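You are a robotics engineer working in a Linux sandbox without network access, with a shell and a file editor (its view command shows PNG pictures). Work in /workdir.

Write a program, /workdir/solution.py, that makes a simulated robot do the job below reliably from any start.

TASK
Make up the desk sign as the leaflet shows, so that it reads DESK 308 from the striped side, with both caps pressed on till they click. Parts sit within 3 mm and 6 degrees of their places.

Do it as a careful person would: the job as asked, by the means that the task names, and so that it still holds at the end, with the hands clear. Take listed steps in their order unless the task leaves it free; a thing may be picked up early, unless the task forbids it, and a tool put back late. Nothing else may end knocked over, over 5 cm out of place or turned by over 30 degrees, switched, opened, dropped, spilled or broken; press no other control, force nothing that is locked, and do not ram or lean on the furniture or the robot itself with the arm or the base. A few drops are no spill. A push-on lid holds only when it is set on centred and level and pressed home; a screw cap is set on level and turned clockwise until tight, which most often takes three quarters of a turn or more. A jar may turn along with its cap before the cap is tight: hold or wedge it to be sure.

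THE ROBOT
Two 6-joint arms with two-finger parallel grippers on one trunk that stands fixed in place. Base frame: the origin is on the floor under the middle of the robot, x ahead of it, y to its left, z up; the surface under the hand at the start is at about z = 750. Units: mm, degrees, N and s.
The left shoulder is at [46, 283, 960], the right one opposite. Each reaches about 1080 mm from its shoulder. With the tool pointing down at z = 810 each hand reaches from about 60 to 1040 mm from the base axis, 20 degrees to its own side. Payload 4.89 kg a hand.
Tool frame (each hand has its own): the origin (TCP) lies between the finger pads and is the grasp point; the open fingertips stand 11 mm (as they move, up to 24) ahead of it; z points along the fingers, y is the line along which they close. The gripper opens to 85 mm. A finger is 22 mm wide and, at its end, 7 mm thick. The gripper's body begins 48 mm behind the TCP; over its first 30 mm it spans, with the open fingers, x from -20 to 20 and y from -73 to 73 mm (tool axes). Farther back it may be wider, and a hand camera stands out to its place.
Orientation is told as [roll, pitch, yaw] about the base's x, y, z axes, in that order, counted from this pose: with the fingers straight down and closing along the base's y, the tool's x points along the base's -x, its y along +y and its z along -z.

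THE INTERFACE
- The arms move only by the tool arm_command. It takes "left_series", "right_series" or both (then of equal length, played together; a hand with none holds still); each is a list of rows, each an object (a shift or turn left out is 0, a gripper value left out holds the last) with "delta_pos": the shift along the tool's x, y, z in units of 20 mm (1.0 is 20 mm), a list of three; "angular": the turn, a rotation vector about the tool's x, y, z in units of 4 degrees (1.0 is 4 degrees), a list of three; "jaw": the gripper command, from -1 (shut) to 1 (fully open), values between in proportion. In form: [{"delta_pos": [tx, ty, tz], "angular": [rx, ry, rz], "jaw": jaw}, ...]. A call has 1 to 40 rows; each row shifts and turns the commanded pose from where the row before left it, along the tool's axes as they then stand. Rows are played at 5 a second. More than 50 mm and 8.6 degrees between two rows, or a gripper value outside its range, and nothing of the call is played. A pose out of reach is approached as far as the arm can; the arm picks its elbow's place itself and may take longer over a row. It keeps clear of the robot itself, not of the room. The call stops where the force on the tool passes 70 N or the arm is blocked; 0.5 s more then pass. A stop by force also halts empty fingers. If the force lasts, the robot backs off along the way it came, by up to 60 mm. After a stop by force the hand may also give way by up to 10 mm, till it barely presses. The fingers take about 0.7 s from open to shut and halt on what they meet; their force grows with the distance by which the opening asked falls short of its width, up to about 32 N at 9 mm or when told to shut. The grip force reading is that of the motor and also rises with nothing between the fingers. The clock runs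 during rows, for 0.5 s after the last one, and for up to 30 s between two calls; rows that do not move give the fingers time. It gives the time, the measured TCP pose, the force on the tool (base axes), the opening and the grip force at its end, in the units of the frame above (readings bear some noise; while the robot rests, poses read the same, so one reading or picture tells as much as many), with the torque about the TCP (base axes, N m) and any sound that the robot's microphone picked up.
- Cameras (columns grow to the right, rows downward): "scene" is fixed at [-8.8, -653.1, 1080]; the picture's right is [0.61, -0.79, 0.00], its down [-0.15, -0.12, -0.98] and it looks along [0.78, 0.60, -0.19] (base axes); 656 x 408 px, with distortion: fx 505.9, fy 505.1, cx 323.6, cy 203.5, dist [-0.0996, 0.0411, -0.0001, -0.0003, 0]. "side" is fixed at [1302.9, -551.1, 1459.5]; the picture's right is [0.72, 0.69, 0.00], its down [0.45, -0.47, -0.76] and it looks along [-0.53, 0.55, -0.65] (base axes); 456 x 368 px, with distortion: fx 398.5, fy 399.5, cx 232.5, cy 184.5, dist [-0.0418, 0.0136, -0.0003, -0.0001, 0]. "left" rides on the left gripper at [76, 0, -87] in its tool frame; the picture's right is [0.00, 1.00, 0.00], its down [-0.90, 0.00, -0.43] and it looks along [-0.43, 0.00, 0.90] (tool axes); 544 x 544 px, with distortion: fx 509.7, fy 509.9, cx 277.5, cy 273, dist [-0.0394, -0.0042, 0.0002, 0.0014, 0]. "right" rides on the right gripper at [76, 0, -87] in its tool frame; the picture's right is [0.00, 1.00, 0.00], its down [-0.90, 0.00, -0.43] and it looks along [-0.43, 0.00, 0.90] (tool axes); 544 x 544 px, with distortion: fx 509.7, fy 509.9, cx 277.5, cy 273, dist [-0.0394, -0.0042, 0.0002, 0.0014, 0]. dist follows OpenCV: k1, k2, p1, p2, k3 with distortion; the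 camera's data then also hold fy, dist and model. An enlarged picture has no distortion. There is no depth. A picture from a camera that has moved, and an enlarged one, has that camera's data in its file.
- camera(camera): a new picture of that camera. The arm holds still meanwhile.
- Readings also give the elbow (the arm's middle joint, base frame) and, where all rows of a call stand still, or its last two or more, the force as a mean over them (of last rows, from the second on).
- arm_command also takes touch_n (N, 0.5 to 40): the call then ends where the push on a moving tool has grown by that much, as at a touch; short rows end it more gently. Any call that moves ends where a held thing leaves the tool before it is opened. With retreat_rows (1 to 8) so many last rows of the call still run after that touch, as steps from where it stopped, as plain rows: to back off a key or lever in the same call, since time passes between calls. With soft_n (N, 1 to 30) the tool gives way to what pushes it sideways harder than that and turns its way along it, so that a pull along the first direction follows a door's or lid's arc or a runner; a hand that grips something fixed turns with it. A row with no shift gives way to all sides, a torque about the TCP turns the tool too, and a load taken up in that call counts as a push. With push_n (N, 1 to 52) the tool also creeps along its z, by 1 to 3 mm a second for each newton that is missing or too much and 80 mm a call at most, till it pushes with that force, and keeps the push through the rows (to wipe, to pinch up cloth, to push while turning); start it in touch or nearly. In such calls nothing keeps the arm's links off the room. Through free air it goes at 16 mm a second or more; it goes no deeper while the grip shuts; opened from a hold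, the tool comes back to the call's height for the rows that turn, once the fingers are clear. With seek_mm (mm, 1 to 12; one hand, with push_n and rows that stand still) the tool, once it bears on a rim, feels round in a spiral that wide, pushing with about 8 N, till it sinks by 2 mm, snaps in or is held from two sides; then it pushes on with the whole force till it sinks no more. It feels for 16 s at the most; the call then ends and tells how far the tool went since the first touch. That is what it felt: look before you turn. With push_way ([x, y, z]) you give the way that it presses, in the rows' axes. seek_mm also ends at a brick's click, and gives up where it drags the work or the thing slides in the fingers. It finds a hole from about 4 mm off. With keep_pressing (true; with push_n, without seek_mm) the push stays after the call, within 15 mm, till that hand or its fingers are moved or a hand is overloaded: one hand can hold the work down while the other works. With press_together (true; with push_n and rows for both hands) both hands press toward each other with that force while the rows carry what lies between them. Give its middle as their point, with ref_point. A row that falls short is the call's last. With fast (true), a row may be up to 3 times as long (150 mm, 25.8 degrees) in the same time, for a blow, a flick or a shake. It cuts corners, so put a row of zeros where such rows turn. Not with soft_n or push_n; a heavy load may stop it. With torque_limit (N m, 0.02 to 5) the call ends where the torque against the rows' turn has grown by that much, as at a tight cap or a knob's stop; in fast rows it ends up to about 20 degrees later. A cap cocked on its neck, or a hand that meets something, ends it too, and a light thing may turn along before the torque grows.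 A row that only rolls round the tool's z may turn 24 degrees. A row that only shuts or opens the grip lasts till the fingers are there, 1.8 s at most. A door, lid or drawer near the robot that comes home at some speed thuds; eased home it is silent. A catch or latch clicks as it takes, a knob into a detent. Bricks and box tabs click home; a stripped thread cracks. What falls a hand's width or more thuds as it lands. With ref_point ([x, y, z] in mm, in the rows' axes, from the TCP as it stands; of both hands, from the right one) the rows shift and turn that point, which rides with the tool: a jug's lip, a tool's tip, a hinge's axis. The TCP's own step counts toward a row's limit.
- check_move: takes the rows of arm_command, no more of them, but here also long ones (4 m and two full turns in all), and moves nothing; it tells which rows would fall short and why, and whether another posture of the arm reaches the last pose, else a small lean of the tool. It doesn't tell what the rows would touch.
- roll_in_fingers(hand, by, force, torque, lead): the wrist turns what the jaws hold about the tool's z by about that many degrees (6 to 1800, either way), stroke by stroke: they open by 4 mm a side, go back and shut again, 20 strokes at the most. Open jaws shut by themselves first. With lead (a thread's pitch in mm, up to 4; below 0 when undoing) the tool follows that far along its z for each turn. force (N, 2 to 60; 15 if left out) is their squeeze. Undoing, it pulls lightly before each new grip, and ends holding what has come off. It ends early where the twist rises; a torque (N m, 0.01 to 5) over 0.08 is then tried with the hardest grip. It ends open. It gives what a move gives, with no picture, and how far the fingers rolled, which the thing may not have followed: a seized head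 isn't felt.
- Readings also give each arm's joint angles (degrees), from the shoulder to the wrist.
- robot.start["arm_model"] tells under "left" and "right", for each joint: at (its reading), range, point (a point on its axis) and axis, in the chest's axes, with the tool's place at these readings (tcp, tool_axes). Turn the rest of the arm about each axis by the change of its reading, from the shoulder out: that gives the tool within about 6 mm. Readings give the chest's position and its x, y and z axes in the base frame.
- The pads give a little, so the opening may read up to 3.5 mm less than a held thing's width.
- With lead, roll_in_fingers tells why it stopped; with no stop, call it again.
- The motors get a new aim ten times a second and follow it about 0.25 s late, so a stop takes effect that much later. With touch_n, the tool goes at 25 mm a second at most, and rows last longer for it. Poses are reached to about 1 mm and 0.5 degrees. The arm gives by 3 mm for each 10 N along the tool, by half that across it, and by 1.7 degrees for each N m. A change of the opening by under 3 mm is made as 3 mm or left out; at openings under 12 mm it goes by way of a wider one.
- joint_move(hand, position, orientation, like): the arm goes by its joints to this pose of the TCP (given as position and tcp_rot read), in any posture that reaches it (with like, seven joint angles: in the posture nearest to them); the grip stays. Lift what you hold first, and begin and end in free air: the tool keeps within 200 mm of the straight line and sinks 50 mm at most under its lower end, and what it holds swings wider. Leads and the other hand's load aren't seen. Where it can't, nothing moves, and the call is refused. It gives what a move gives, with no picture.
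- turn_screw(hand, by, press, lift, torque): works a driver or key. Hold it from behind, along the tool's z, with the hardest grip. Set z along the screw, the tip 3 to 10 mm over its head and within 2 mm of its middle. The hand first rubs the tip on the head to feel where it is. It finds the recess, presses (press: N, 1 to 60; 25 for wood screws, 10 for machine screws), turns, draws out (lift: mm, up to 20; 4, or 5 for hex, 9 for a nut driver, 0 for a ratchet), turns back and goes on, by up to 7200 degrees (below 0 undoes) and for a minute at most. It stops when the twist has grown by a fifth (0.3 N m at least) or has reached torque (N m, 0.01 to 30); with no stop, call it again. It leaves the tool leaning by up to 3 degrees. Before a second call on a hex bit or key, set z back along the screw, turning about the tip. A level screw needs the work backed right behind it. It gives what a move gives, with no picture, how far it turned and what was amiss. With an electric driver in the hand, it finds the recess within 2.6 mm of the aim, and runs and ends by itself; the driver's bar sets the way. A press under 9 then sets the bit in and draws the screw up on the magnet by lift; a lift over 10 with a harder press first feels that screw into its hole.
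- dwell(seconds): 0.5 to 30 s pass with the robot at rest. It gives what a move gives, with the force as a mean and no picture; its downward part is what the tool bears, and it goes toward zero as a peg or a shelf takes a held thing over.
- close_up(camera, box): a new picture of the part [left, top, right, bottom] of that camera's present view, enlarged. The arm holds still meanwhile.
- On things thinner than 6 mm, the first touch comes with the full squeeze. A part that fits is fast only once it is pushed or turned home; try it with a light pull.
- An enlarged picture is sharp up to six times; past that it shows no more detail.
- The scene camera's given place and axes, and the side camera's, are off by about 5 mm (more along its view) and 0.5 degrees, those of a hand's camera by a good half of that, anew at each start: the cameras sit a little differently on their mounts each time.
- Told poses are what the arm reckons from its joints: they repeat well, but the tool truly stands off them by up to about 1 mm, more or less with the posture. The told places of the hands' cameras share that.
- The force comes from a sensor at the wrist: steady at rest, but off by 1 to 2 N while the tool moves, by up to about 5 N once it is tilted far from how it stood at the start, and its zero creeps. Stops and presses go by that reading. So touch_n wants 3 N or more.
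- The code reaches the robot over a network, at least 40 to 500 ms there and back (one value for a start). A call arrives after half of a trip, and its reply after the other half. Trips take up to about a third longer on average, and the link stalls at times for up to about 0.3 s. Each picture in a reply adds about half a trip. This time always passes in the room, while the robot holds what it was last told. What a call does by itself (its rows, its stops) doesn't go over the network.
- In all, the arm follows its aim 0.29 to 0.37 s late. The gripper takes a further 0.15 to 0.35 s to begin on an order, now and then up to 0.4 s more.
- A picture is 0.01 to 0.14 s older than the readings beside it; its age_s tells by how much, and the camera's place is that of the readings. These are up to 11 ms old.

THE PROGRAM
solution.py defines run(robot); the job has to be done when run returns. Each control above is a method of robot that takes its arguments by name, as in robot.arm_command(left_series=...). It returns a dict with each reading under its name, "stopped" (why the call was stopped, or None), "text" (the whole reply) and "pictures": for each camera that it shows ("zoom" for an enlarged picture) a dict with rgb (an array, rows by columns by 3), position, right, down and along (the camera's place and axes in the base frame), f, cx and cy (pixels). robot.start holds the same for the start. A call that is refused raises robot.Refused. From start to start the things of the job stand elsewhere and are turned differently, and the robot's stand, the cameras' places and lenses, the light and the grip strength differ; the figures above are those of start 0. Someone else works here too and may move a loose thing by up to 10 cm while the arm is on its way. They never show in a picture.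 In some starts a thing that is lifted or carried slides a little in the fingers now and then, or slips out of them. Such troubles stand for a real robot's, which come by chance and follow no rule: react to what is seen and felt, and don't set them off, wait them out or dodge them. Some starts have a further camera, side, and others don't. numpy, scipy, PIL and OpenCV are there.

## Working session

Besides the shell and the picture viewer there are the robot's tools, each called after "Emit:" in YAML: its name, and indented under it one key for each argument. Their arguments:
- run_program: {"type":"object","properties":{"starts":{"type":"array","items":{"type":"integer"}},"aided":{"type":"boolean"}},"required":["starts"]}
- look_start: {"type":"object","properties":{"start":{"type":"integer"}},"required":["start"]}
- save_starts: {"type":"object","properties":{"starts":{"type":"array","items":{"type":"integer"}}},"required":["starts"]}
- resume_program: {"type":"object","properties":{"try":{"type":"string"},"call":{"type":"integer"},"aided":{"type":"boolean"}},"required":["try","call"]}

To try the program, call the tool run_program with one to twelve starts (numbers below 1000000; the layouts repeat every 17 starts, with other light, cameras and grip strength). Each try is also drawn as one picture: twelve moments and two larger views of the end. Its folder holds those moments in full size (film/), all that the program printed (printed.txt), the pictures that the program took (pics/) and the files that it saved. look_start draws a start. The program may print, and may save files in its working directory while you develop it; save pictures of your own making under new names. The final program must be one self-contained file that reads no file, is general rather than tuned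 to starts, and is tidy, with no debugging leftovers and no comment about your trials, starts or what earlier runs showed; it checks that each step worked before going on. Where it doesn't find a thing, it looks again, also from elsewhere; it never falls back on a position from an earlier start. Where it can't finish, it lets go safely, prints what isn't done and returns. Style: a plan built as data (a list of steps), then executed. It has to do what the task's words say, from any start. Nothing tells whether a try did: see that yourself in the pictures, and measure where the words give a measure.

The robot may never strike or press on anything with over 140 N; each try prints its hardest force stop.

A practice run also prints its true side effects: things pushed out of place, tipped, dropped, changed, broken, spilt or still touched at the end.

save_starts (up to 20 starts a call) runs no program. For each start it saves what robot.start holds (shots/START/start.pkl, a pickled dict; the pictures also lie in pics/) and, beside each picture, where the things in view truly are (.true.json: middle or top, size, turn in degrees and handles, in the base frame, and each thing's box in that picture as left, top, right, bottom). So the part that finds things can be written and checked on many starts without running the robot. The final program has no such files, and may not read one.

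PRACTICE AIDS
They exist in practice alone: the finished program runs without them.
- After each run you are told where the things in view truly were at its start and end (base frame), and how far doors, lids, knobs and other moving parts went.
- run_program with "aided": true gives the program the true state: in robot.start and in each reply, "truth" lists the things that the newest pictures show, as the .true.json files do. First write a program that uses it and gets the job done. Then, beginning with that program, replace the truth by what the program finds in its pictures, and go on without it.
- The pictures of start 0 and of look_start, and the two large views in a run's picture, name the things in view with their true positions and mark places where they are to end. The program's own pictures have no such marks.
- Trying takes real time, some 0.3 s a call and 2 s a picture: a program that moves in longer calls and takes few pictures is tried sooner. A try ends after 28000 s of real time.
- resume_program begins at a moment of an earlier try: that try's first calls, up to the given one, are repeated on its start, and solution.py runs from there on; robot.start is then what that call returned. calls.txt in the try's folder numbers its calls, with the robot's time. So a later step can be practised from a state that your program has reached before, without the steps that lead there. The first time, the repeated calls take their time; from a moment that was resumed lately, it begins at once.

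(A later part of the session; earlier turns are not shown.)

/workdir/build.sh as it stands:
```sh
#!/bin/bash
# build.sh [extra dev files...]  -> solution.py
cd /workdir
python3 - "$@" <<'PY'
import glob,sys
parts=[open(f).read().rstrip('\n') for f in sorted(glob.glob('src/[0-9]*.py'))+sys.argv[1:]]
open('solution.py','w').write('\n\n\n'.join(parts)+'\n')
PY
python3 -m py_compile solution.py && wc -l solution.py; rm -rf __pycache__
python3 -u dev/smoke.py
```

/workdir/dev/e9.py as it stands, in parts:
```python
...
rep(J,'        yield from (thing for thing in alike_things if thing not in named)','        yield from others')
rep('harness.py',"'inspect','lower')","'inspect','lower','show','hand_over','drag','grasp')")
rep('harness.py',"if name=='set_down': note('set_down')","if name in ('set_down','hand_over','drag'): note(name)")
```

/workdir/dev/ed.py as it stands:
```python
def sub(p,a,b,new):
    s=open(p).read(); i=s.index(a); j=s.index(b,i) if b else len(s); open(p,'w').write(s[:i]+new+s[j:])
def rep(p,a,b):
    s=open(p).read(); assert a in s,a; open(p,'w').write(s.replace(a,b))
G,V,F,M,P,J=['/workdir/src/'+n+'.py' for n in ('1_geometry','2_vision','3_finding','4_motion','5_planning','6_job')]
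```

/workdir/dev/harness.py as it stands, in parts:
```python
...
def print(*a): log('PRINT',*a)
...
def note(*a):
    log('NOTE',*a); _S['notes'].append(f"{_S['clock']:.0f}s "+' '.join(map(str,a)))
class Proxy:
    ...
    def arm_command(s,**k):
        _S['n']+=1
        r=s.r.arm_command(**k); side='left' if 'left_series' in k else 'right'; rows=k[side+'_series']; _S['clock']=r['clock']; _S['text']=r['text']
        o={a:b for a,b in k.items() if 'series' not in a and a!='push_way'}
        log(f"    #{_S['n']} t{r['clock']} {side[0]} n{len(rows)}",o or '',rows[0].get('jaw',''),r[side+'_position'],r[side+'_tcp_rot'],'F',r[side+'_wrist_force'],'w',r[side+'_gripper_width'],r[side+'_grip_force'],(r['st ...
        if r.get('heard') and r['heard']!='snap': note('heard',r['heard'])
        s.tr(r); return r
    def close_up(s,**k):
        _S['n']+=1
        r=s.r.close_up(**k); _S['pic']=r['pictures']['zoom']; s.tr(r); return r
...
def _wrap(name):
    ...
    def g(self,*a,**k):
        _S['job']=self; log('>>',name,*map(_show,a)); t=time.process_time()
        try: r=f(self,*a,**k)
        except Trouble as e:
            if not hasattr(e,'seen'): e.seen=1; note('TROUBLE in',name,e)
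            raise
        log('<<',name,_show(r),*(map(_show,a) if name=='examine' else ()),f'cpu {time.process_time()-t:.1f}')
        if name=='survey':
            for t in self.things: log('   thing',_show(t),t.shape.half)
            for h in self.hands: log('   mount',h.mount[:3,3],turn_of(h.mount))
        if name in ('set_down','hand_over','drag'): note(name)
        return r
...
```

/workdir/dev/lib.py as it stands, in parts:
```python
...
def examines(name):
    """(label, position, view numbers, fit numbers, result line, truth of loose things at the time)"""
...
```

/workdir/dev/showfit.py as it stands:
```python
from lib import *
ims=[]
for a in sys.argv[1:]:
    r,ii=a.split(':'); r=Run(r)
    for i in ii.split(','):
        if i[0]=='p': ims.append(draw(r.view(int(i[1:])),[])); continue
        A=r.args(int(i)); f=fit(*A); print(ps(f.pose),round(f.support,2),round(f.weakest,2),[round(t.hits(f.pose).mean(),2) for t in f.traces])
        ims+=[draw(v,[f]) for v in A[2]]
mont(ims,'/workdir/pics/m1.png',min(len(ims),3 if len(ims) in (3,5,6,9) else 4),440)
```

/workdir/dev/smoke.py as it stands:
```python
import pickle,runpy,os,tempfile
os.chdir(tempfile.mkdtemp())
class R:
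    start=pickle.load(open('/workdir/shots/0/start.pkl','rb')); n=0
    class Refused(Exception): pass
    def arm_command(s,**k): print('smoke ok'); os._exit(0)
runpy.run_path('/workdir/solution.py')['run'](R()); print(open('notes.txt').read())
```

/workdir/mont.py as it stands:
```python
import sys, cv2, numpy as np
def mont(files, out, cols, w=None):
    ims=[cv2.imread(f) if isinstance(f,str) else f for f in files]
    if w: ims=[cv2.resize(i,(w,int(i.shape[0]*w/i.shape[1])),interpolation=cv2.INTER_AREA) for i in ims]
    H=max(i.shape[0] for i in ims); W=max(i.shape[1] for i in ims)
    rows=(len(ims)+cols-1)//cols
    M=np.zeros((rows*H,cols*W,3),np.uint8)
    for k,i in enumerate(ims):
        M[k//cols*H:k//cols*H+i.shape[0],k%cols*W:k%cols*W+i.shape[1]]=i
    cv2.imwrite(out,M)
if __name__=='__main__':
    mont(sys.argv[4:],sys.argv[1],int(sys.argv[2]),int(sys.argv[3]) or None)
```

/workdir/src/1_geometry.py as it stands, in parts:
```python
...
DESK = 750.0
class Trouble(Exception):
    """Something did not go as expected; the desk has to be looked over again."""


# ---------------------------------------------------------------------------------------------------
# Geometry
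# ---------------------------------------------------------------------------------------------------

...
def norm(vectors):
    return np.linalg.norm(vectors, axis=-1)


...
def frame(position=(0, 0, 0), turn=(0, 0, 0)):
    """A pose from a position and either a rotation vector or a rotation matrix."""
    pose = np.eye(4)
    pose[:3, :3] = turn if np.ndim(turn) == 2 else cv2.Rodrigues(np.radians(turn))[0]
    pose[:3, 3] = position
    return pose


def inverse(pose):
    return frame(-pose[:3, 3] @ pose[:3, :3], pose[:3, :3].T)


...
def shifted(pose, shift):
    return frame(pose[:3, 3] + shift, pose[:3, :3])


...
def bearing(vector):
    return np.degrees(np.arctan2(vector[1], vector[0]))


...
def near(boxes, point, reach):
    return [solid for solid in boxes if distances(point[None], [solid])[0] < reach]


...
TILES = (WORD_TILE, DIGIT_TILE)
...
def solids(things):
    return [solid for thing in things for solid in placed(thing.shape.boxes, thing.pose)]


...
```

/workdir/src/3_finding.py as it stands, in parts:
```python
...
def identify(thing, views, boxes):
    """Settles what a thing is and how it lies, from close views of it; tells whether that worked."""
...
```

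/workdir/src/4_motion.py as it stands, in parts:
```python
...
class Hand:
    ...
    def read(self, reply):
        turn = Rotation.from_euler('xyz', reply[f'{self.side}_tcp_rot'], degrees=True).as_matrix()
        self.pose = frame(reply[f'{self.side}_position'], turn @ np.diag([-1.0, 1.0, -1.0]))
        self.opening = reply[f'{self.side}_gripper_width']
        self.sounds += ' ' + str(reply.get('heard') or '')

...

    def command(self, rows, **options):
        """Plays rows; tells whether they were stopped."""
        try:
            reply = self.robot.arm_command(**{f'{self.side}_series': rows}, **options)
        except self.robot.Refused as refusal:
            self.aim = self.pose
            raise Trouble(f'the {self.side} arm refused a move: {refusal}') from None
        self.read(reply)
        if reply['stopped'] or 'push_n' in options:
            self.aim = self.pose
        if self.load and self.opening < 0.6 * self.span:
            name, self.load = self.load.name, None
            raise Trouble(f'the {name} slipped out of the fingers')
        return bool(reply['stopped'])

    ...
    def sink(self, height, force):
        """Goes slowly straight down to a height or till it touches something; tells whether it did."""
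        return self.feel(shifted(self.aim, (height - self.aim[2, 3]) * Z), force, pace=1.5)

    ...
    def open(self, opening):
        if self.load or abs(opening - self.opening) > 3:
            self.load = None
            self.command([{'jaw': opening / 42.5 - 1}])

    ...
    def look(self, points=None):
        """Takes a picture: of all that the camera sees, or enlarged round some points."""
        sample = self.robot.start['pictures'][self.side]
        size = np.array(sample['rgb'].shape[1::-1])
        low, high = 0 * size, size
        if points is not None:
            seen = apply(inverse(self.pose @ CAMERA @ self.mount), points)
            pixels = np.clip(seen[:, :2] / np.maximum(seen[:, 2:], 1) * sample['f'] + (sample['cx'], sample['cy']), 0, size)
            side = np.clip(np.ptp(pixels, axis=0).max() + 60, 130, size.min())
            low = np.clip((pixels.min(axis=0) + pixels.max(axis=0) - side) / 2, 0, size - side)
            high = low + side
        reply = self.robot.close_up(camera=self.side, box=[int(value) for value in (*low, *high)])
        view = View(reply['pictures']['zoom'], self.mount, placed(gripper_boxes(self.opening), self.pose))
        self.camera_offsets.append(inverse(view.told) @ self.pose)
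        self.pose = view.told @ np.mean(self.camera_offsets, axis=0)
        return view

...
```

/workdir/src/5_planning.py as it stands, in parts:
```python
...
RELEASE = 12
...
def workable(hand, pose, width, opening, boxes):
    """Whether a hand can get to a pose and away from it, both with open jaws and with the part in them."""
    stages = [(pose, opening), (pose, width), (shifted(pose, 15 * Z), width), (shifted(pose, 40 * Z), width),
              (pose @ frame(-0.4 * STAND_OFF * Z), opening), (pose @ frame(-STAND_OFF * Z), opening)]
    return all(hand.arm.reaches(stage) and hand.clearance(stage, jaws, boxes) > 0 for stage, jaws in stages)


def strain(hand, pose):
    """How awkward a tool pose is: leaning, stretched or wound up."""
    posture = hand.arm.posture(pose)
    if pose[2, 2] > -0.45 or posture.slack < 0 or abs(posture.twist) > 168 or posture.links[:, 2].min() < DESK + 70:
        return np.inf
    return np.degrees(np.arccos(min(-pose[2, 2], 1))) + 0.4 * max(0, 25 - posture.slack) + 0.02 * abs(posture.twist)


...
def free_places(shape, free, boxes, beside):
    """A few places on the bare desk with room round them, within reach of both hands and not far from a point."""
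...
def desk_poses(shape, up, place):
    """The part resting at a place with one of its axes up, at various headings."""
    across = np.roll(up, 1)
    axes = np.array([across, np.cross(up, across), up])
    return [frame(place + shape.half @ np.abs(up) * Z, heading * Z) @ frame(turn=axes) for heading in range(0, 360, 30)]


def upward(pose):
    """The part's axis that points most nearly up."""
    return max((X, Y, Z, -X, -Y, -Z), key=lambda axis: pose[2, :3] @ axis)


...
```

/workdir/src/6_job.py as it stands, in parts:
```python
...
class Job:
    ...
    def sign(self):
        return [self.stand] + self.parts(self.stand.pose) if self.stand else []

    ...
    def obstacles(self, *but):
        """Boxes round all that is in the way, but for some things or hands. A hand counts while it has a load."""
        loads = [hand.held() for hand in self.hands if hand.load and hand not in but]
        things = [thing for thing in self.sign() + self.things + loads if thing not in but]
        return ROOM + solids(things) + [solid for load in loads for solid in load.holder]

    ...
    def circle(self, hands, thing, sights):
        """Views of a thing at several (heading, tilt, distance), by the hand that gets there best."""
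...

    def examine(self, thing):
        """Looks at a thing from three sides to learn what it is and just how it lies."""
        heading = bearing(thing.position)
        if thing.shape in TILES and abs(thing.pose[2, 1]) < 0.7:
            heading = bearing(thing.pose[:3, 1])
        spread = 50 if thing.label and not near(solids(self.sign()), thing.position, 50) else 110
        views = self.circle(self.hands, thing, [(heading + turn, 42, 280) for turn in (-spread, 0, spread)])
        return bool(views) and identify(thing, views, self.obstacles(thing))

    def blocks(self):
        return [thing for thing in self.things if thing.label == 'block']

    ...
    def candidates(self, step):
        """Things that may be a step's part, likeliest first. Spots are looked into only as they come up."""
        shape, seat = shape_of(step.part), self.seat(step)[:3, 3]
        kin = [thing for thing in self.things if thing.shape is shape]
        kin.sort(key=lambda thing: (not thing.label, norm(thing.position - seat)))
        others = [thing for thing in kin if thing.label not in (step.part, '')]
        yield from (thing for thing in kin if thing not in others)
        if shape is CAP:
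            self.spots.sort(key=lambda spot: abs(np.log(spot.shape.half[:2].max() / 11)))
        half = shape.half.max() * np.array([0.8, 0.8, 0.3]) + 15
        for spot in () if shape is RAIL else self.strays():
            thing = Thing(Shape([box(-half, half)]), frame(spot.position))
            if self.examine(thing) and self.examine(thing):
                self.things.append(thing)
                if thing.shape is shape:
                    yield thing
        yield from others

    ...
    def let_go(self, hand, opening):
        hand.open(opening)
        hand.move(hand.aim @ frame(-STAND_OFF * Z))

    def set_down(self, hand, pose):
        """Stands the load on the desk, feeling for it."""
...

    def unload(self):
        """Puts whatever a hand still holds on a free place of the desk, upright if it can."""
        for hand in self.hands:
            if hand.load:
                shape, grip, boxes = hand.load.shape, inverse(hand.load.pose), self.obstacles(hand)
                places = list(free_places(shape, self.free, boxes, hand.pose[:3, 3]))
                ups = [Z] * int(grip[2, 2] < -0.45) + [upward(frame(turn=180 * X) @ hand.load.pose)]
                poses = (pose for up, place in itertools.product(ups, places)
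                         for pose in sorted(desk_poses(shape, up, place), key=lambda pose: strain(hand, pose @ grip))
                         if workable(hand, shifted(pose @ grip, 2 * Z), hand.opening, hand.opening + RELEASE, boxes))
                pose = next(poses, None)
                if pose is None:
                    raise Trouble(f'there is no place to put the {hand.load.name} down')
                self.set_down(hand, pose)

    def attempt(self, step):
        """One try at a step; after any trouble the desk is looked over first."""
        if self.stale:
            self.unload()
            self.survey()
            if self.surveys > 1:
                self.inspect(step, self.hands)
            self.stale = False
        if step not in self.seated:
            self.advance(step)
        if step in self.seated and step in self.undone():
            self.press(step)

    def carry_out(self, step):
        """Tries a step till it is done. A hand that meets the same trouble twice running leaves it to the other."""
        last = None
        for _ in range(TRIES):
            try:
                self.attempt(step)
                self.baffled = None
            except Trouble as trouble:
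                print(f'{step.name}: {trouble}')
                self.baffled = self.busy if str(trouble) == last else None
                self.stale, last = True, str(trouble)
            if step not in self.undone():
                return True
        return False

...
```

```bash
cd /workdir/dev && cat > t29.py <<'E'
from lib import *
E=[e for e in examines('026_start75') if e['views'] and 280<e['views'][0]<900]
for e in E:
    if norm(e['pos']-(785,254,789))<35: print(e['label'],e['pos'],e['views'],e['fits'][:1],e['res'][:70])
E
python3 t29.py; n=$(grep -n "cap did not come" ../runs/026_start75/log.txt | head -1 | cut -d: -f1); ./lg 026_start75 $((n-16)) $n 'PIC' | cut -c1-130;
```

```text
 [792.8 259.7 784. ] [328, 330, 332] [190] True <DIGIT [785. 253.7 788. ][ 61.3 -28.7 -6.4]> cpu 3.3 
 [793.1 259.5 784. ] [456, 458, 460] [336] True <DIGIT [784.9 253.7 788.1][ 61.2 -28.7 -6.5]> cpu 2.7 
 [774.5 238.8 804.8] [462, 464, 466] [351] False < [774.5 238.8 804.8][0. 0. 0.]> cpu 3.0 
 [793.1 259.9 784. ] [638, 640, 642] [557] True <DIGIT [785. 253.9 788.3][ 61.3 -28.6 -6.4]> cpu 2.5 
 [771.2 239.8 808.4] [650, 652, 654] [582] False < [771.2 239.8 808.4][0. 0. 0.]> cpu 2.4 
 [792.8 259.6 784. ] [803, 805, 807] [733] True <DIGIT [784.8 253.6 788.1][ 61.2 -28.7 -6.5]> cpu 3.6 
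4123: fit1608 CAP [1741 1743 1745] [713.1 -284.1 757.8][0 0 0] d [0.3 -0.4 0.1] [0 0 0] sup 0.96 0.92 n 210
4124:<< examine True <CAP cap [713.1 -284.1 757.8][0 0 0]> cpu 0.2
4125:>> pick move(right grip [-0 0 18.2][180 0 180] to [777.4 -99.6 839.8][11.7 0 0 ]) <CAP cap [713.1 -284.1 757.8][0 0 0]>
4126:>> grasp move(right grip [-0 0 18.2][180 0 180] to [777.4 -99.6 839.8][11.7 0 0 ]) <CAP cap [713.1 -284.1 757.8][0 0 0]> 
4127: #1746 t4310.7 r n7 [712.6 -243.9 870.0] [-0.1 0.0 0.0] F [0.4 -0.4 0.0] w 85.3 0.1 
4128: #1747 t4312.4 r n1 -0.06823529411764706 [712.5 -243.8 870.0] [-0.1 0.0 0.0] F [0.4 -0.2 0.1] w 39.7 0.0 
4130: fit1609 CAP [1748] [712.8 -284.1 757.8][0 0 0] d [-0.3 0.1 -0 ] [0 0 0] sup 1.00 0.98 n 70
4131: #1749 t4315.8 r n6 {touch_n: 7} [712.2 -284.2 830.9] [-0.1 0.0 0.0] F [0.3 -0.1 -0.2] w 39.7 0.1 
4132: TRUE post cap (670.0 -258.0 758.0) -14.0 0
4133: TRUE post cap (993.0 -54.0 840.0) 150.0 0
4134: #1750 t4318.8 r n11 {touch_n: 7} [712.6 -284.2 776.1] [-0.1 0.0 0.0] F [0.5 -0.1 -0.1] w 39.7 0.0 
4135: #1751 t4319.9 r n1 [712.6 -284.2 776.3] [-0.1 0.0 0.0] F [0.4 0.0 -0.1] w 39.7 0.0 
4137: fit1610 CAP [1752] [712.8 -283.9 757.8][0 0 0] d [-0 0.1 0 ] [0 0 0] sup 0.01 0.02 n 70
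4138: #1753 t4322.4 r n7 [712.8 -284.0 831.2] [-0.1 0.0 0.0] F [0.5 0.3 -0.8] w 39.7 0.2 
4139:NOTE TROUBLE in grasp the cap did not come between the fingers
```

```bash
cd /workdir/dev && python3 showfit.py 026_start75:p328,p330,p332; n=$(grep -n "fit190 " ../runs/026_start75/log.txt | head -1 | cut -d: -f1); ./lg 026_start75 $n 971 '#\|fit\|>> ex' | cut -c1-110
```

```text
756:<< examine True <DIGIT [785 253.7 788 ][61.3 -28.7 -6.4]> cpu 3.3
774:<< examine False < [763.2 245.1 815.7][0 0 0]> cpu 2.9
793:<< examine False < [865.2 -290.1 775.3][0 0 0]> cpu 2.7
811:<< examine False < [1205.3 -328.1 757.4][0 0 0]> cpu 2.8
829:<< examine False < [591.3 -120.1 768.9][0 0 0]> cpu 2.4
866:<< examine False < [1074.3 -177.8 765 ][0 0 0]> cpu 2.6
888:<< examine False < [949 -75.9 770.1][0 0 0]> cpu 3.2
908:<< examine False < [828.9 -190.9 762.4][0 0 0]> cpu 3.7
950:<< examine True <DIGIT [929.1 -71.6 800.2][-76 80.1 -87.1]> cpu 3.5
959:<< examine True <DIGIT [928.4 -69 798.5][-76.7 81.2 -88.3]> cpu 0.3
968:<< examine True <DIGIT [928.9 -71.7 796.3][-76.6 81 -88.4]> cpu 0.3
969:>> drag <DIGIT [928.9 -71.7 796.3][-76.6 81 -88.4]>
970:NOTE TROUBLE in drag the tile cannot be got at where it is
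971:PRINT the 0 tile in its slot: the tile cannot be got at where it is
```

View /workdir/pics/m1.png

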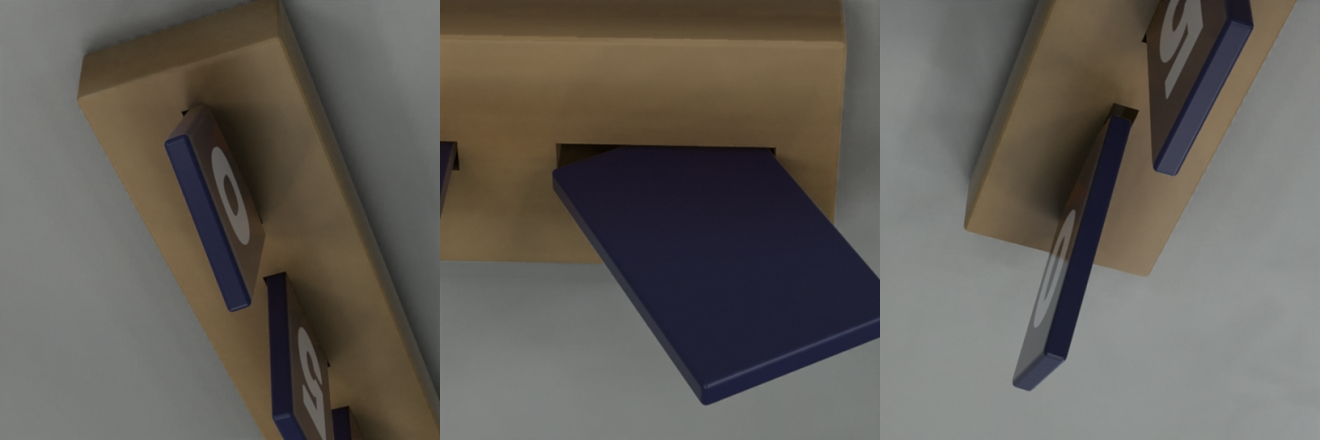

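```bash
cd /workdir/dev && ./lg 026_start75 940 968 '#' | cut -c1-150 | grep -v CAP; grep "TRUE word" ../runs/026_start75/log.txt | tail -4;  k=$(./lg 026_start75 960 968 | grep -o "fit[0-9]*" | tail -1 | tr -d fit); python3 showfit.py 026_start75:$k
```

```text
947: fit305 WORD [403 405 407] [945.1 -80.7 783.8][11.9 0.2 142.6] d [-0.9 -0.5 0.2] [-0.2 -1.7 -0.6] sup 0.43 0.20 n 137
948: fit306 WORD [403 405 407] [929.9 -59.3 808.7][7.9 21.3 174.2] d [-0.4 -0 -1 ] [-0.2 -0.1 -0.4] sup 0.43 0.18 n 136
949: fit307 DIGIT [403 405 407] [929.1 -71.6 800.2][-76 80.1 -87.1] d [3.1 3.9 -0.9] [0.5 -0 -0.8] sup 0.56 0.38 n 81
950:<< examine True <DIGIT [929.1 -71.6 800.2][-76 80.1 -87.1]> cpu 3.5
951:>> examine <DIGIT [929.1 -71.6 800.2][-76 80.1 -87.1]>
958: fit308 DIGIT [409 411 413] [928.4 -69 798.5][-76.7 81.2 -88.3] d [1.2 3 -0.2] [-0.6 0.1 1.1] sup 0.64 0.56 n 74
959:<< examine True <DIGIT [928.4 -69 798.5][-76.7 81.2 -88.3]> cpu 0.3
960:>> examine <DIGIT [928.4 -69 798.5][-76.7 81.2 -88.3]>
967: fit309 DIGIT [415 417 419] [928.9 -71.7 796.3][-76.6 81 -88.4] d [2.6 -2.4 -0 ] [-0.2 -0 -0.2] sup 0.84 0.60 n 93
968:<< examine True <DIGIT [928.9 -71.7 796.3][-76.6 81 -88.4]> cpu 0.3
      TRUE word tile (943.0, -65.0, 801.0) -168.0 0
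      TRUE word tile (942.0, -65.0, 798.0) -168.0 0
      TRUE word tile (943.0, -65.0, 797.0) -168.0 0
      TRUE word tile (942.0, -65.0, 794.0) -168.0 0
[928.93 -71.82 796.46] [-76.68  80.68 -88.45] 0.77 0.6 [np.float64(0.71), np.float64(1.0)]
```

View /workdir/pics/m1.png

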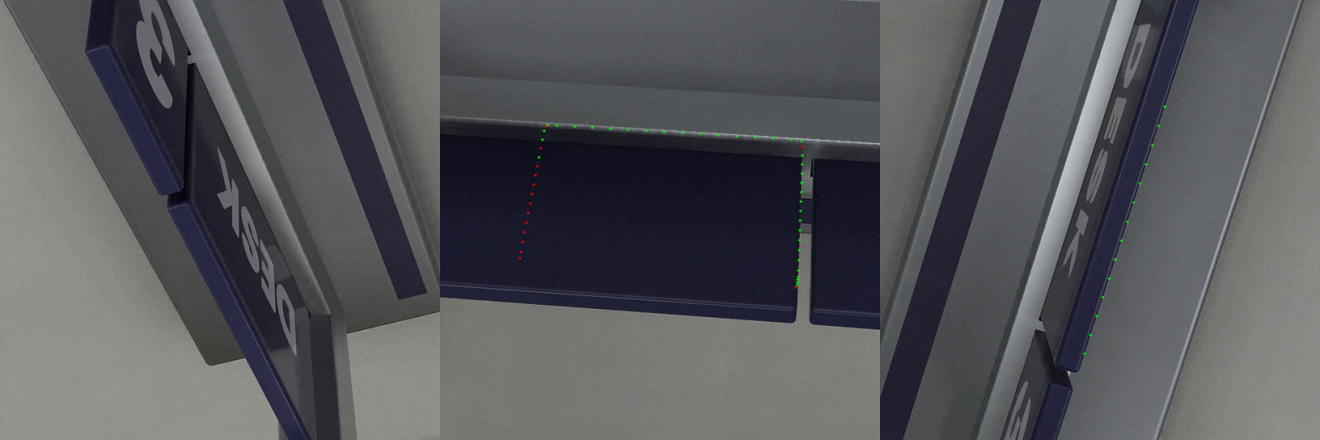

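```bash
cd /workdir/dev && python3 - <<'E'
from ed import *
sub(J,'    def examine(self, thing):','    def blocks(self):','''    def examine(self, thing):
        """Looks at a thing from several sides to learn what it is and just how it lies."""
        heading = bearing(thing.position)
        if thing.shape in TILES and abs(thing.pose[2, 1]) < 0.7:
            heading = bearing(thing.pose[:3, 1])
        plain = thing.label and not near(solids(self.sign()), thing.position, 50)
        turns = (-50, 0, 50) if plain else (-135, -45, 45, 135)
        views = self.circle(self.hands, thing, [(heading + turn, 42, 280) for turn in turns])
        return bool(views) and identify(thing, views, self.obstacles(thing))

''')
rep(J,'''            if self.examine(thing) and self.examine(thing):
''','''            tiles = solids(each for each in self.sign() + self.things if each.shape in TILES)
            if self.examine(thing) and self.examine(thing) and not near(tiles, thing.position, 3):
''')
E
./lg 026_start73 398 402 | cut -c1-120;  ./lg 026_start73 505 527 '#\|fit' | cut -c1-120; grep -n "drag\|TRUE word" ../runs/026_start62/log.txt | grep -v "NOTE\|<<" | cut -c1-110 | head -20
```

```text
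398: #187 t391.6 r n1 -0.5576470588235294 [848.3 32.5 896.0] [0.1 -5.2 -1.3] F [0.1 -0.3 0.7] w 18.9 0.2 
399: TRUE number three tile (959.0 92.0 759.0) 49.0 82
400: #188 t394.0 r n8 [848.3 32.5 896.0] [0.1 -5.2 -1.3] F [-0.1 -0.4 0.9] w 18.9 0.3 
401:NOTE DROP 3 [848 32 896]
402:NOTE TROUBLE in insert dropped for test
506:<< examine True <DIGIT [958.5 92.7 758.4][-131.7 -10.1 -81.4]> cpu 3.7
507:>> examine <DIGIT [958.5 92.7 758.4][-131.7 -10.1 -81.4]>
515:<< examine True <DIGIT [958.7 92.3 758.9][-131.1 -9.6 -82.8]> cpu 0.2
516:>> examine <DIGIT [958.7 92.3 758.9][-131.1 -9.6 -82.8]>
524:<< examine True <DIGIT [958.9 92.2 758.5][-131.2 -10.3 -82.6]> cpu 0.3
525:>> drag <DIGIT [958.9 92.2 758.5][-131.2 -10.3 -82.6]>
526:NOTE TROUBLE in drag the tile cannot be got at where it is
527:PRINT the 3 tile in its slot: the tile cannot be got at where it is
6:      TRUE word tile (862.0, -269.0, 784.0) -57.0 0
142:      TRUE word tile (862.0, -269.0, 815.0) -57.0 0
146:      TRUE word tile (661.0, 184.0, 879.0) -106.0 0
149:      TRUE word tile (661.0, 183.0, 778.0) -107.0 1
151:      TRUE word tile (670.0, 182.0, 761.0) -106.0 70
274:>> drag <WORD DESK [669.7 181.6 761.3][-106.5   -0.2  -69.7]>
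279:      TRUE word tile (669.0, 182.0, 764.0) -106.0 89
281:      TRUE word tile (661.0, 183.0, 760.0) -106.0 74
311:>> drag <WORD DESK [659.1 182.6 759.7][-106.8   -0.1  -73.1]>
316:      TRUE word tile (661.0, 183.0, 759.0) -106.0 74
318:      TRUE word tile (655.0, 183.0, 759.0) -106.0 76
348:>> drag <WORD DESK [653.6 182.5 760.4][-108.4   -1.8  -73.2]>
354:      TRUE word tile (639.0, 178.0, 752.0) -107.0 90
384:>> drag <WORD DESK [638.4 177.6 752.5][-106.7   -0.   -90. ]>
389:      TRUE word tile (638.0, 178.0, 752.0) -107.0 90
391:      TRUE word tile (584.0, 154.0, 752.0) -107.0 90
422:      TRUE word tile (584.0, 154.0, 753.0) -107.0 90
425:      TRUE word tile (584.0, 154.0, 781.0) -106.0 90
430:      TRUE word tile (572.0, 14.0, 926.0) -3.0 45
458:      TRUE word tile (660.0, 184.0, 883.0) -107.0 0
```

```bash
cd /workdir/dev && python3 - <<'E'
from ed import *
sub(J,'    def unload(self):','    def attempt(self, step):','''    def resting_place(self, hand):
        """A pose on a free place of the desk for a hand's load, upright if it can be; None if there is none."""
        shape, grip, boxes = hand.load.shape, inverse(hand.load.pose), self.obstacles(hand)
        ups = [Z] * int(grip[2, 2] < -0.45) + [upward(frame(turn=180 * X) @ hand.load.pose)]
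        for gap, up, place in itertools.product((2, 10), ups, free_places(shape, self.free, boxes, hand.pose[:3, 3])):
            for pose in sorted(desk_poses(shape, up, place), key=lambda each: strain(hand, each @ grip)):
                if workable(hand, shifted(pose @ grip, gap * Z), hand.opening, hand.opening + RELEASE, boxes):
                    return pose
        return None

    def unload(self):
        """Puts down whatever a hand still holds: on a free place, or else on what is right below it."""
        for hand in [hand for hand in self.hands if hand.load]:
            pose = self.resting_place(hand)
            if pose is None:
                hand.sink(DESK, force=4)
                self.let_go(hand, hand.opening + RELEASE)
            else:
                self.set_down(hand, pose)

''')
rep(G,'''    """Something did not go as expected; the desk has to be looked over again."""
''','''    """Something did not go as expected; the desk has to be looked over again."""


# A picture that shows too little can also upset the arithmetic; that is met in the same way.
TROUBLES = (Trouble, ValueError, IndexError, cv2.error)
''')
rep(J,'except Trouble as trouble','except TROUBLES as trouble')
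rep(M,'''    def command(self, rows, **options):
        """Plays rows; tells whether they were stopped."""
        try:
            reply = self.robot.arm_command(**{f'{self.side}_series': rows}, **options)
        except self.robot.Refused as refusal:
            self.aim = self.pose
            raise Trouble(f'the {self.side} arm refused a move: {refusal}') from None
''','''    def call(self, control, **arguments):
        try:
            return control(**arguments)
        except self.robot.Refused as refusal:
            self.aim = self.pose
            raise Trouble(f'a call for the {self.side} hand was refused: {refusal}') from None

    def command(self, rows, **options):
        """Plays rows; tells whether they were stopped."""
        reply = self.call(self.robot.arm_command, **{f'{self.side}_series': rows}, **options)
''')
rep(M,"self.robot.close_up(camera=self.side, box=","self.call(self.robot.close_up, camera=self.side, box=")
s=open('harness.py').read()
s=s.replace("""        except Trouble as e:
            if not hasattr(e,'seen'): e.seen=1; note('TROUBLE in',name,e)""","""        except TROUBLES as e:
            if not hasattr(e,'seen'): e.seen=1; note('TROUBLE in',name,e if isinstance(e,Trouble) else 'NUMERIC '+traceback.format_exc())""")
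open('harness.py','w').write(s)
E
cd .. && ./build.sh dev/harness.py
```

```text
1874 solution.py
smoke ok
```

Emit:
run_program:
  starts: [79,80,81,82,83,84,85,86,87,88,89,90]
  aided: true

```text
start 79: the program ran to its end; ended at 543 s after 284 calls; force stops 0; side effects: none; picture: runs/027_start79/film.png
truly, at the start (base frame, mm): sign stand middle [696.0, 112.0, 795.0], turned -106.0 degrees; word tile middle [862.0, -269.0, 784.0], turned -57.0 degrees; number three tile middle [903.0, -332.0, 784.0], turned -57.0 degrees; number zero tile middle [835.0, 157.0, 784.0], turned -103.0 degrees; number eight tile middle [859.0, 264.0, 784.0], turned -103.0 degrees; top rail middle [654.0, -179.0, 757.0], turned 136.0 degrees; post cap middle [750.0, -340.0, 758.0], turned 137.0 degrees; post cap middle [792.0, -424.0, 758.0], turned 97.0 degrees; number six tile middle [821.0, -206.0, 784.0], turned -57.0 degrees; slotted block middle [862.0, -269.0, 759.0], turned -57.0 degrees; number five tile middle [847.0, 211.0, 784.0], turned -103.0 degrees; slotted block middle [847.0, 211.0, 759.0], turned -103.0 degrees
truly, at the end (base frame, mm): sign stand middle [696.0, 112.0, 795.0], turned -106.0 degrees; word tile middle [713.0, 168.0, 794.0], turned -106.0 degrees; number three tile middle [695.0, 107.0, 794.0], turned -107.0 degrees; number zero tile middle [684.0, 71.0, 794.0], turned -106.0 degrees; number eight tile middle [673.0, 33.0, 794.0], turned -107.0 degrees; top rail middle [696.0, 112.0, 825.0], turned -107.0 degrees; post cap middle [727.0, 218.0, 840.0], turned -179.0 degrees; post cap middle [665.0, 7.0, 840.0], turned 111.0 degrees

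start 80: the program ran to its end; ended at 666 s after 312 calls; force stops 0; side effects: none; picture: runs/027_start80/film.png
truly, at the start (base frame, mm): sign stand middle [837.0, 37.0, 795.0], turned -179.0 degrees; word tile middle [827.0, -223.0, 784.0], turned -109.0 degrees; number three tile middle [803.0, -294.0, 784.0], turned -109.0 degrees; number zero tile middle [814.0, 309.0, 784.0], turned -114.0 degrees; number eight tile middle [858.0, 410.0, 784.0], turned -114.0 degrees; top rail middle [667.0, 88.0, 757.0], turned 92.0 degrees; post cap middle [1019.0, -133.0, 758.0], turned 84.0 degrees; post cap middle [729.0, -146.0, 758.0], turned -52.0 degrees; number six tile middle [851.0, -152.0, 784.0], turned -109.0 degrees; slotted block middle [827.0, -223.0, 759.0], turned -109.0 degrees; number five tile middle [836.0, 359.0, 784.0], turned -114.0 degrees; slotted block middle [836.0, 359.0, 759.0], turned -114.0 degrees
truly, at the end (base frame, mm): sign stand middle [837.0, 37.0, 795.0], turned -179.0 degrees; word tile middle [894.0, 38.0, 794.0], turned -179.0 degrees; number three tile middle [832.0, 37.0, 794.0], turned -179.0 degrees; number zero tile middle [794.0, 37.0, 794.0], turned -179.0 degrees; number eight tile middle [755.0, 36.0, 794.0], turned -179.0 degrees; top rail middle [837.0, 37.0, 825.0], turned -179.0 degrees; post cap middle [727.0, 36.0, 840.0], turned 84.0 degrees; post cap middle [947.0, 38.0, 840.0], turned -51.0 degrees

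start 81: the program ran to its end; ended at 1525 s after 661 calls; force stops 0; side effects: none; picture: runs/027_start81/film.png
truly, at the start (base frame, mm): sign stand middle [890.0, -44.0, 795.0], turned 91.0 degrees; word tile middle [874.0, -367.0, 784.0], turned -94.0 degrees; number three tile middle [869.0, -442.0, 784.0], turned -94.0 degrees; number zero tile middle [835.0, 139.0, 784.0], turned -92.0 degrees; number eight tile middle [839.0, 249.0, 784.0], turned -92.0 degrees; top rail middle [683.0, -3.0, 757.0], turned -93.0 degrees; post cap middle [783.0, -117.0, 758.0], turned 51.0 degrees; post cap middle [774.0, 28.0, 758.0], turned -90.0 degrees; slotted block middle [874.0, -367.0, 759.0], turned -94.0 degrees; number six tile middle [879.0, -292.0, 784.0], turned -94.0 degrees; number five tile middle [837.0, 194.0, 784.0], turned -92.0 degrees; slotted block middle [837.0, 194.0, 759.0], turned -92.0 degrees
truly, at the end (base frame, mm): sign stand middle [875.0, -62.0, 795.0], turned 106.0 degrees; word tile middle [891.0, -118.0, 794.0], turned 106.0 degrees; number three tile middle [874.0, -57.0, 794.0], turned 106.0 degrees; number zero tile middle [863.0, -20.0, 794.0], turned 106.0 degrees; number eight tile middle [853.0, 18.0, 794.0], turned 106.0 degrees; top rail middle [875.0, -62.0, 825.0], turned -74.0 degrees; post cap middle [904.0, -168.0, 840.0], turned 66.0 degrees; post cap middle [845.0, 44.0, 840.0], turned -74.0 degrees

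start 82: the program ran to its end; ended at 594 s after 289 calls; force stops 0; side effects: none; picture: runs/027_start82/film.png
truly, at the start (base frame, mm): sign stand middle [852.0, 33.0, 795.0], turned 53.0 degrees; word tile middle [908.0, -292.0, 784.0], turned -94.0 degrees; number three tile middle [902.0, -367.0, 784.0], turned -94.0 degrees; number zero tile middle [809.0, 222.0, 784.0], turned -121.0 degrees; number eight tile middle [866.0, 316.0, 784.0], turned -121.0 degrees; top rail middle [638.0, 47.0, 757.0], turned 61.0 degrees; post cap middle [780.0, -132.0, 758.0], turned -90.0 degrees; post cap middle [936.0, -154.0, 758.0], turned 97.0 degrees; number six tile middle [914.0, -218.0, 784.0], turned -94.0 degrees; number five tile middle [838.0, 269.0, 784.0], turned -121.0 degrees; slotted block middle [908.0, -292.0, 759.0], turned -94.0 degrees; slotted block middle [838.0, 269.0, 759.0], turned -121.0 degrees
truly, at the end (base frame, mm): sign stand middle [852.0, 33.0, 795.0], turned 53.0 degrees; word tile middle [817.0, -13.0, 794.0], turned 53.0 degrees; number three tile middle [854.0, 37.0, 794.0], turned 53.0 degrees; number zero tile middle [878.0, 68.0, 794.0], turned 53.0 degrees; number eight tile middle [901.0, 98.0, 794.0], turned 53.0 degrees; top rail middle [852.0, 33.0, 825.0], turned 53.0 degrees; post cap middle [785.0, -54.0, 840.0], turned -97.0 degrees; post cap middle [918.0, 121.0, 840.0], turned 150.0 degrees

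start 83: the program ran to its end; ended at 734 s after 326 calls; force stops 0; side effects: none; picture: runs/027_start83/film.png
truly, at the start (base frame, mm): sign stand middle [869.0, -198.0, 795.0], turned -173.0 degrees; word tile middle [660.0, -345.0, 784.0], turned -93.0 degrees; number three tile middle [656.0, -420.0, 784.0], turned -93.0 degrees; number zero tile middle [876.0, 22.0, 784.0], turned -52.0 degrees; number eight tile middle [809.0, 109.0, 784.0], turned -52.0 degrees; top rail middle [632.0, -21.0, 757.0], turned 67.0 degrees; post cap middle [792.0, -52.0, 758.0], turned 134.0 degrees; post cap middle [768.0, -340.0, 758.0], turned -131.0 degrees; number six tile middle [663.0, -270.0, 784.0], turned -93.0 degrees; slotted block middle [660.0, -345.0, 759.0], turned -93.0 degrees; number five tile middle [843.0, 65.0, 784.0], turned -52.0 degrees; slotted block middle [843.0, 65.0, 759.0], turned -52.0 degrees
truly, at the end (base frame, mm): sign stand middle [869.0, -198.0, 795.0], turned -173.0 degrees; word tile middle [927.0, -191.0, 794.0], turned -173.0 degrees; number three tile middle [864.0, -199.0, 794.0], turned -173.0 degrees; number zero tile middle [826.0, -204.0, 794.0], turned -173.0 degrees; number eight tile middle [787.0, -208.0, 794.0], turned -173.0 degrees; top rail middle [869.0, -198.0, 825.0], turned 7.0 degrees; post cap middle [978.0, -184.0, 840.0], turned 111.0 degrees; post cap middle [760.0, -212.0, 840.0], turned -124.0 degrees

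start 84: the program ran to its end; ended at 567 s after 285 calls; force stops 0; side effects: none; picture: runs/027_start84/film.png
truly, at the start (base frame, mm): sign stand middle [676.0, 7.0, 795.0], turned 64.0 degrees; word tile middle [793.0, -310.0, 784.0], turned -55.0 degrees; number three tile middle [836.0, -371.0, 784.0], turned -55.0 degrees; number zero tile middle [878.0, 162.0, 784.0], turned -61.0 degrees; number eight tile middle [825.0, 258.0, 784.0], turned -61.0 degrees; top rail middle [955.0, 196.0, 757.0], turned 98.0 degrees; post cap middle [913.0, -224.0, 758.0], turned 89.0 degrees; post cap middle [864.0, -81.0, 758.0], turned 179.0 degrees; number five tile middle [852.0, 210.0, 784.0], turned -61.0 degrees; slotted block middle [852.0, 210.0, 759.0], turned -61.0 degrees; number six tile middle [750.0, -248.0, 784.0], turned -55.0 degrees; slotted block middle [793.0, -310.0, 759.0], turned -55.0 degrees
truly, at the end (base frame, mm): sign stand middle [676.0, 7.0, 795.0], turned 64.0 degrees; word tile middle [651.0, -45.0, 794.0], turned 64.0 degrees; number three tile middle [678.0, 11.0, 794.0], turned 64.0 degrees; number zero tile middle [695.0, 46.0, 794.0], turned 64.0 degrees; number eight tile middle [712.0, 82.0, 794.0], turned 64.0 degrees; top rail middle [676.0, 7.0, 825.0], turned -116.0 degrees; post cap middle [724.0, 106.0, 840.0], turned 123.0 degrees; post cap middle [628.0, -92.0, 840.0], turned -177.0 degrees

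start 85: the program ran to its end; ended at 1972 s after 824 calls; force stops 0; side effects: none; picture: runs/027_start85/film.png
truly, at the start (base frame, mm): sign stand middle [661.0, 10.0, 795.0], turned -131.0 degrees; word tile middle [944.0, -288.0, 784.0], turned -101.0 degrees; number three tile middle [929.0, -361.0, 784.0], turned -101.0 degrees; number zero tile middle [834.0, 150.0, 784.0], turned -106.0 degrees; number eight tile middle [865.0, 256.0, 784.0], turned -106.0 degrees; top rail middle [705.0, -308.0, 757.0], turned 66.0 degrees; post cap middle [847.0, 0.0, 758.0], turned -76.0 degrees; post cap middle [820.0, -116.0, 758.0], turned -11.0 degrees; number five tile middle [850.0, 203.0, 784.0], turned -106.0 degrees; slotted block middle [850.0, 203.0, 759.0], turned -106.0 degrees
truly, at the end (base frame, mm): sign stand middle [661.0, 10.0, 795.0], turned -131.0 degrees; word tile middle [699.0, 55.0, 794.0], turned -131.0 degrees; number three tile middle [658.0, 7.0, 794.0], turned -131.0 degrees; number zero tile middle [632.0, -23.0, 794.0], turned -131.0 degrees; number eight tile middle [607.0, -52.0, 794.0], turned -131.0 degrees; top rail middle [661.0, 10.0, 825.0], turned -131.0 degrees; post cap middle [732.0, 94.0, 840.0], turned -57.0 degrees; post cap middle [589.0, -73.0, 840.0], turned 75.0 degrees

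start 86: the program ran to its end; ended at 637 s after 280 calls; force stops 0; side effects: none; picture: runs/027_start86/film.png
truly, at the start (base frame, mm): sign stand middle [527.0, -291.0, 795.0], turned -68.0 degrees; word tile middle [891.0, -411.0, 784.0], turned -104.0 degrees; number three tile middle [873.0, -484.0, 784.0], turned -104.0 degrees; number zero tile middle [630.0, 113.0, 784.0], turned -116.0 degrees; number eight tile middle [678.0, 212.0, 784.0], turned -116.0 degrees; top rail middle [795.0, 7.0, 757.0], turned -120.0 degrees; post cap middle [777.0, -195.0, 758.0], turned 0.0 degrees; post cap middle [843.0, -198.0, 758.0], turned 122.0 degrees; number five tile middle [654.0, 163.0, 784.0], turned -116.0 degrees; slotted block middle [654.0, 163.0, 759.0], turned -116.0 degrees; slotted block middle [891.0, -411.0, 759.0], turned -104.0 degrees
truly, at the end (base frame, mm): sign stand middle [527.0, -291.0, 795.0], turned -68.0 degrees; word tile middle [505.0, -237.0, 794.0], turned -68.0 degrees; number three tile middle [528.0, -295.0, 794.0], turned -68.0 degrees; number zero tile middle [543.0, -331.0, 794.0], turned -68.0 degrees; number eight tile middle [558.0, -367.0, 794.0], turned -68.0 degrees; top rail middle [527.0, -291.0, 825.0], turned 112.0 degrees; post cap middle [485.0, -189.0, 840.0], turned 22.0 degrees; post cap middle [569.0, -393.0, 841.0], turned 114.0 degrees

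start 87: the program ran to its end; ended at 841 s after 416 calls; force stops 0; side effects: none; picture: runs/027_start87/film.png
truly, at the start (base frame, mm): sign stand middle [780.0, -68.0, 795.0], turned 46.0 degrees; word tile middle [910.0, -317.0, 784.0], turned -75.0 degrees; number three tile middle [929.0, -389.0, 784.0], turned -75.0 degrees; number zero tile middle [820.0, 181.0, 784.0], turned -105.0 degrees; number eight tile middle [849.0, 287.0, 784.0], turned -105.0 degrees; top rail middle [944.0, -42.0, 757.0], turned -92.0 degrees; post cap middle [783.0, -315.0, 758.0], turned 81.0 degrees; post cap middle [1097.0, -205.0, 758.0], turned -174.0 degrees; number six tile middle [890.0, -244.0, 784.0], turned -75.0 degrees; number five tile middle [835.0, 234.0, 784.0], turned -105.0 degrees; slotted block middle [910.0, -317.0, 759.0], turned -75.0 degrees; slotted block middle [835.0, 234.0, 759.0], turned -105.0 degrees
truly, at the end (base frame, mm): sign stand middle [780.0, -68.0, 795.0], turned 46.0 degrees; word tile middle [739.0, -110.0, 794.0], turned 46.0 degrees; number three tile middle [783.0, -65.0, 794.0], turned 46.0 degrees; number zero tile middle [810.0, -37.0, 794.0], turned 46.0 degrees; number eight tile middle [837.0, -10.0, 794.0], turned 46.0 degrees; top rail middle [781.0, -68.0, 825.0], turned -134.0 degrees; post cap middle [704.0, -147.0, 840.0], turned 94.0 degrees; post cap middle [857.0, 11.0, 840.0], turned -157.0 degrees

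start 88: the program ran to its end; ended at 648 s after 322 calls; force stops 0; side effects: none; picture: runs/027_start88/film.png
truly, at the start (base frame, mm): sign stand middle [844.0, -119.0, 795.0], turned -71.0 degrees; word tile middle [709.0, -394.0, 784.0], turned -92.0 degrees; number three tile middle [705.0, -469.0, 784.0], turned -92.0 degrees; number zero tile middle [830.0, 152.0, 784.0], turned -58.0 degrees; number eight tile middle [771.0, 245.0, 784.0], turned -58.0 degrees; top rail middle [646.0, -25.0, 757.0], turned -122.0 degrees; post cap middle [887.0, -282.0, 758.0], turned -146.0 degrees; post cap middle [547.0, -195.0, 758.0], turned -132.0 degrees; number five tile middle [801.0, 198.0, 784.0], turned -58.0 degrees; number six tile middle [712.0, -319.0, 784.0], turned -92.0 degrees; slotted block middle [709.0, -394.0, 759.0], turned -92.0 degrees; slotted block middle [801.0, 198.0, 759.0], turned -58.0 degrees
truly, at the end (base frame, mm): sign stand middle [844.0, -119.0, 795.0], turned -71.0 degrees; word tile middle [825.0, -63.0, 794.0], turned -71.0 degrees; number three tile middle [846.0, -124.0, 794.0], turned -72.0 degrees; number zero tile middle [858.0, -160.0, 794.0], turned -71.0 degrees; number eight tile middle [870.0, -197.0, 794.0], turned -71.0 degrees; top rail middle [844.0, -119.0, 825.0], turned 109.0 degrees; post cap middle [809.0, -15.0, 840.0], turned -157.0 degrees; post cap middle [879.0, -223.0, 840.0], turned -113.0 degrees

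start 89: the program ran to its end; ended at 641 s after 331 calls; force stops 0; side effects: none; picture: runs/027_start89/film.png
truly, at the start (base frame, mm): sign stand middle [891.0, 24.0, 795.0], turned 110.0 degrees; word tile middle [932.0, -282.0, 784.0], turned -107.0 degrees; number three tile middle [910.0, -354.0, 784.0], turned -107.0 degrees; number zero tile middle [893.0, 222.0, 784.0], turned -77.0 degrees; number eight tile middle [869.0, 330.0, 784.0], turned -77.0 degrees; top rail middle [688.0, 16.0, 757.0], turned -111.0 degrees; post cap middle [800.0, -342.0, 758.0], turned -28.0 degrees; post cap middle [728.0, -132.0, 758.0], turned 118.0 degrees; number five tile middle [881.0, 276.0, 784.0], turned -77.0 degrees; slotted block middle [881.0, 276.0, 759.0], turned -77.0 degrees
truly, at the end (base frame, mm): sign stand middle [891.0, 24.0, 795.0], turned 110.0 degrees; word tile middle [911.0, -31.0, 794.0], turned 110.0 degrees; number three tile middle [890.0, 28.0, 794.0], turned 110.0 degrees; number zero tile middle [876.0, 64.0, 794.0], turned 110.0 degrees; number eight tile middle [863.0, 101.0, 794.0], turned 110.0 degrees; top rail middle [891.0, 23.0, 825.0], turned -70.0 degrees; post cap middle [854.0, 127.0, 840.0], turned -11.0 degrees; post cap middle [929.0, -80.0, 840.0], turned 138.0 degrees

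start 90: the program ran to its end; ended at 609 s after 286 calls; force stops 0; side effects: none; picture: runs/027_start90/film.png
truly, at the start (base frame, mm): sign stand middle [846.0, 34.0, 795.0], turned -1.0 degrees; word tile middle [854.0, -263.0, 784.0], turned -74.0 degrees; number three tile middle [875.0, -335.0, 784.0], turned -74.0 degrees; number zero tile middle [708.0, 206.0, 784.0], turned -122.0 degrees; number eight tile middle [766.0, 300.0, 784.0], turned -122.0 degrees; top rail middle [769.0, -57.0, 757.0], turned 2.0 degrees; post cap middle [942.0, -179.0, 758.0], turned 71.0 degrees; post cap middle [776.0, -294.0, 758.0], turned 74.0 degrees; number six tile middle [833.0, -191.0, 784.0], turned -74.0 degrees; slotted block middle [854.0, -263.0, 759.0], turned -74.0 degrees; number five tile middle [737.0, 253.0, 784.0], turned -122.0 degrees; slotted block middle [737.0, 253.0, 759.0], turned -122.0 degrees
truly, at the end (base frame, mm): sign stand middle [846.0, 34.0, 795.0], turned -1.0 degrees; word tile middle [788.0, 35.0, 794.0], turned -1.0 degrees; number three tile middle [851.0, 34.0, 794.0], turned -1.0 degrees; number zero tile middle [889.0, 33.0, 794.0], turned -1.0 degrees; number eight tile middle [928.0, 32.0, 794.0], turned -1.0 degrees; top rail middle [846.0, 34.0, 825.0], turned -1.0 degrees; post cap middle [736.0, 36.0, 840.0], turned 100.0 degrees; post cap middle [956.0, 32.0, 840.0], turned 102.0 degrees
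```

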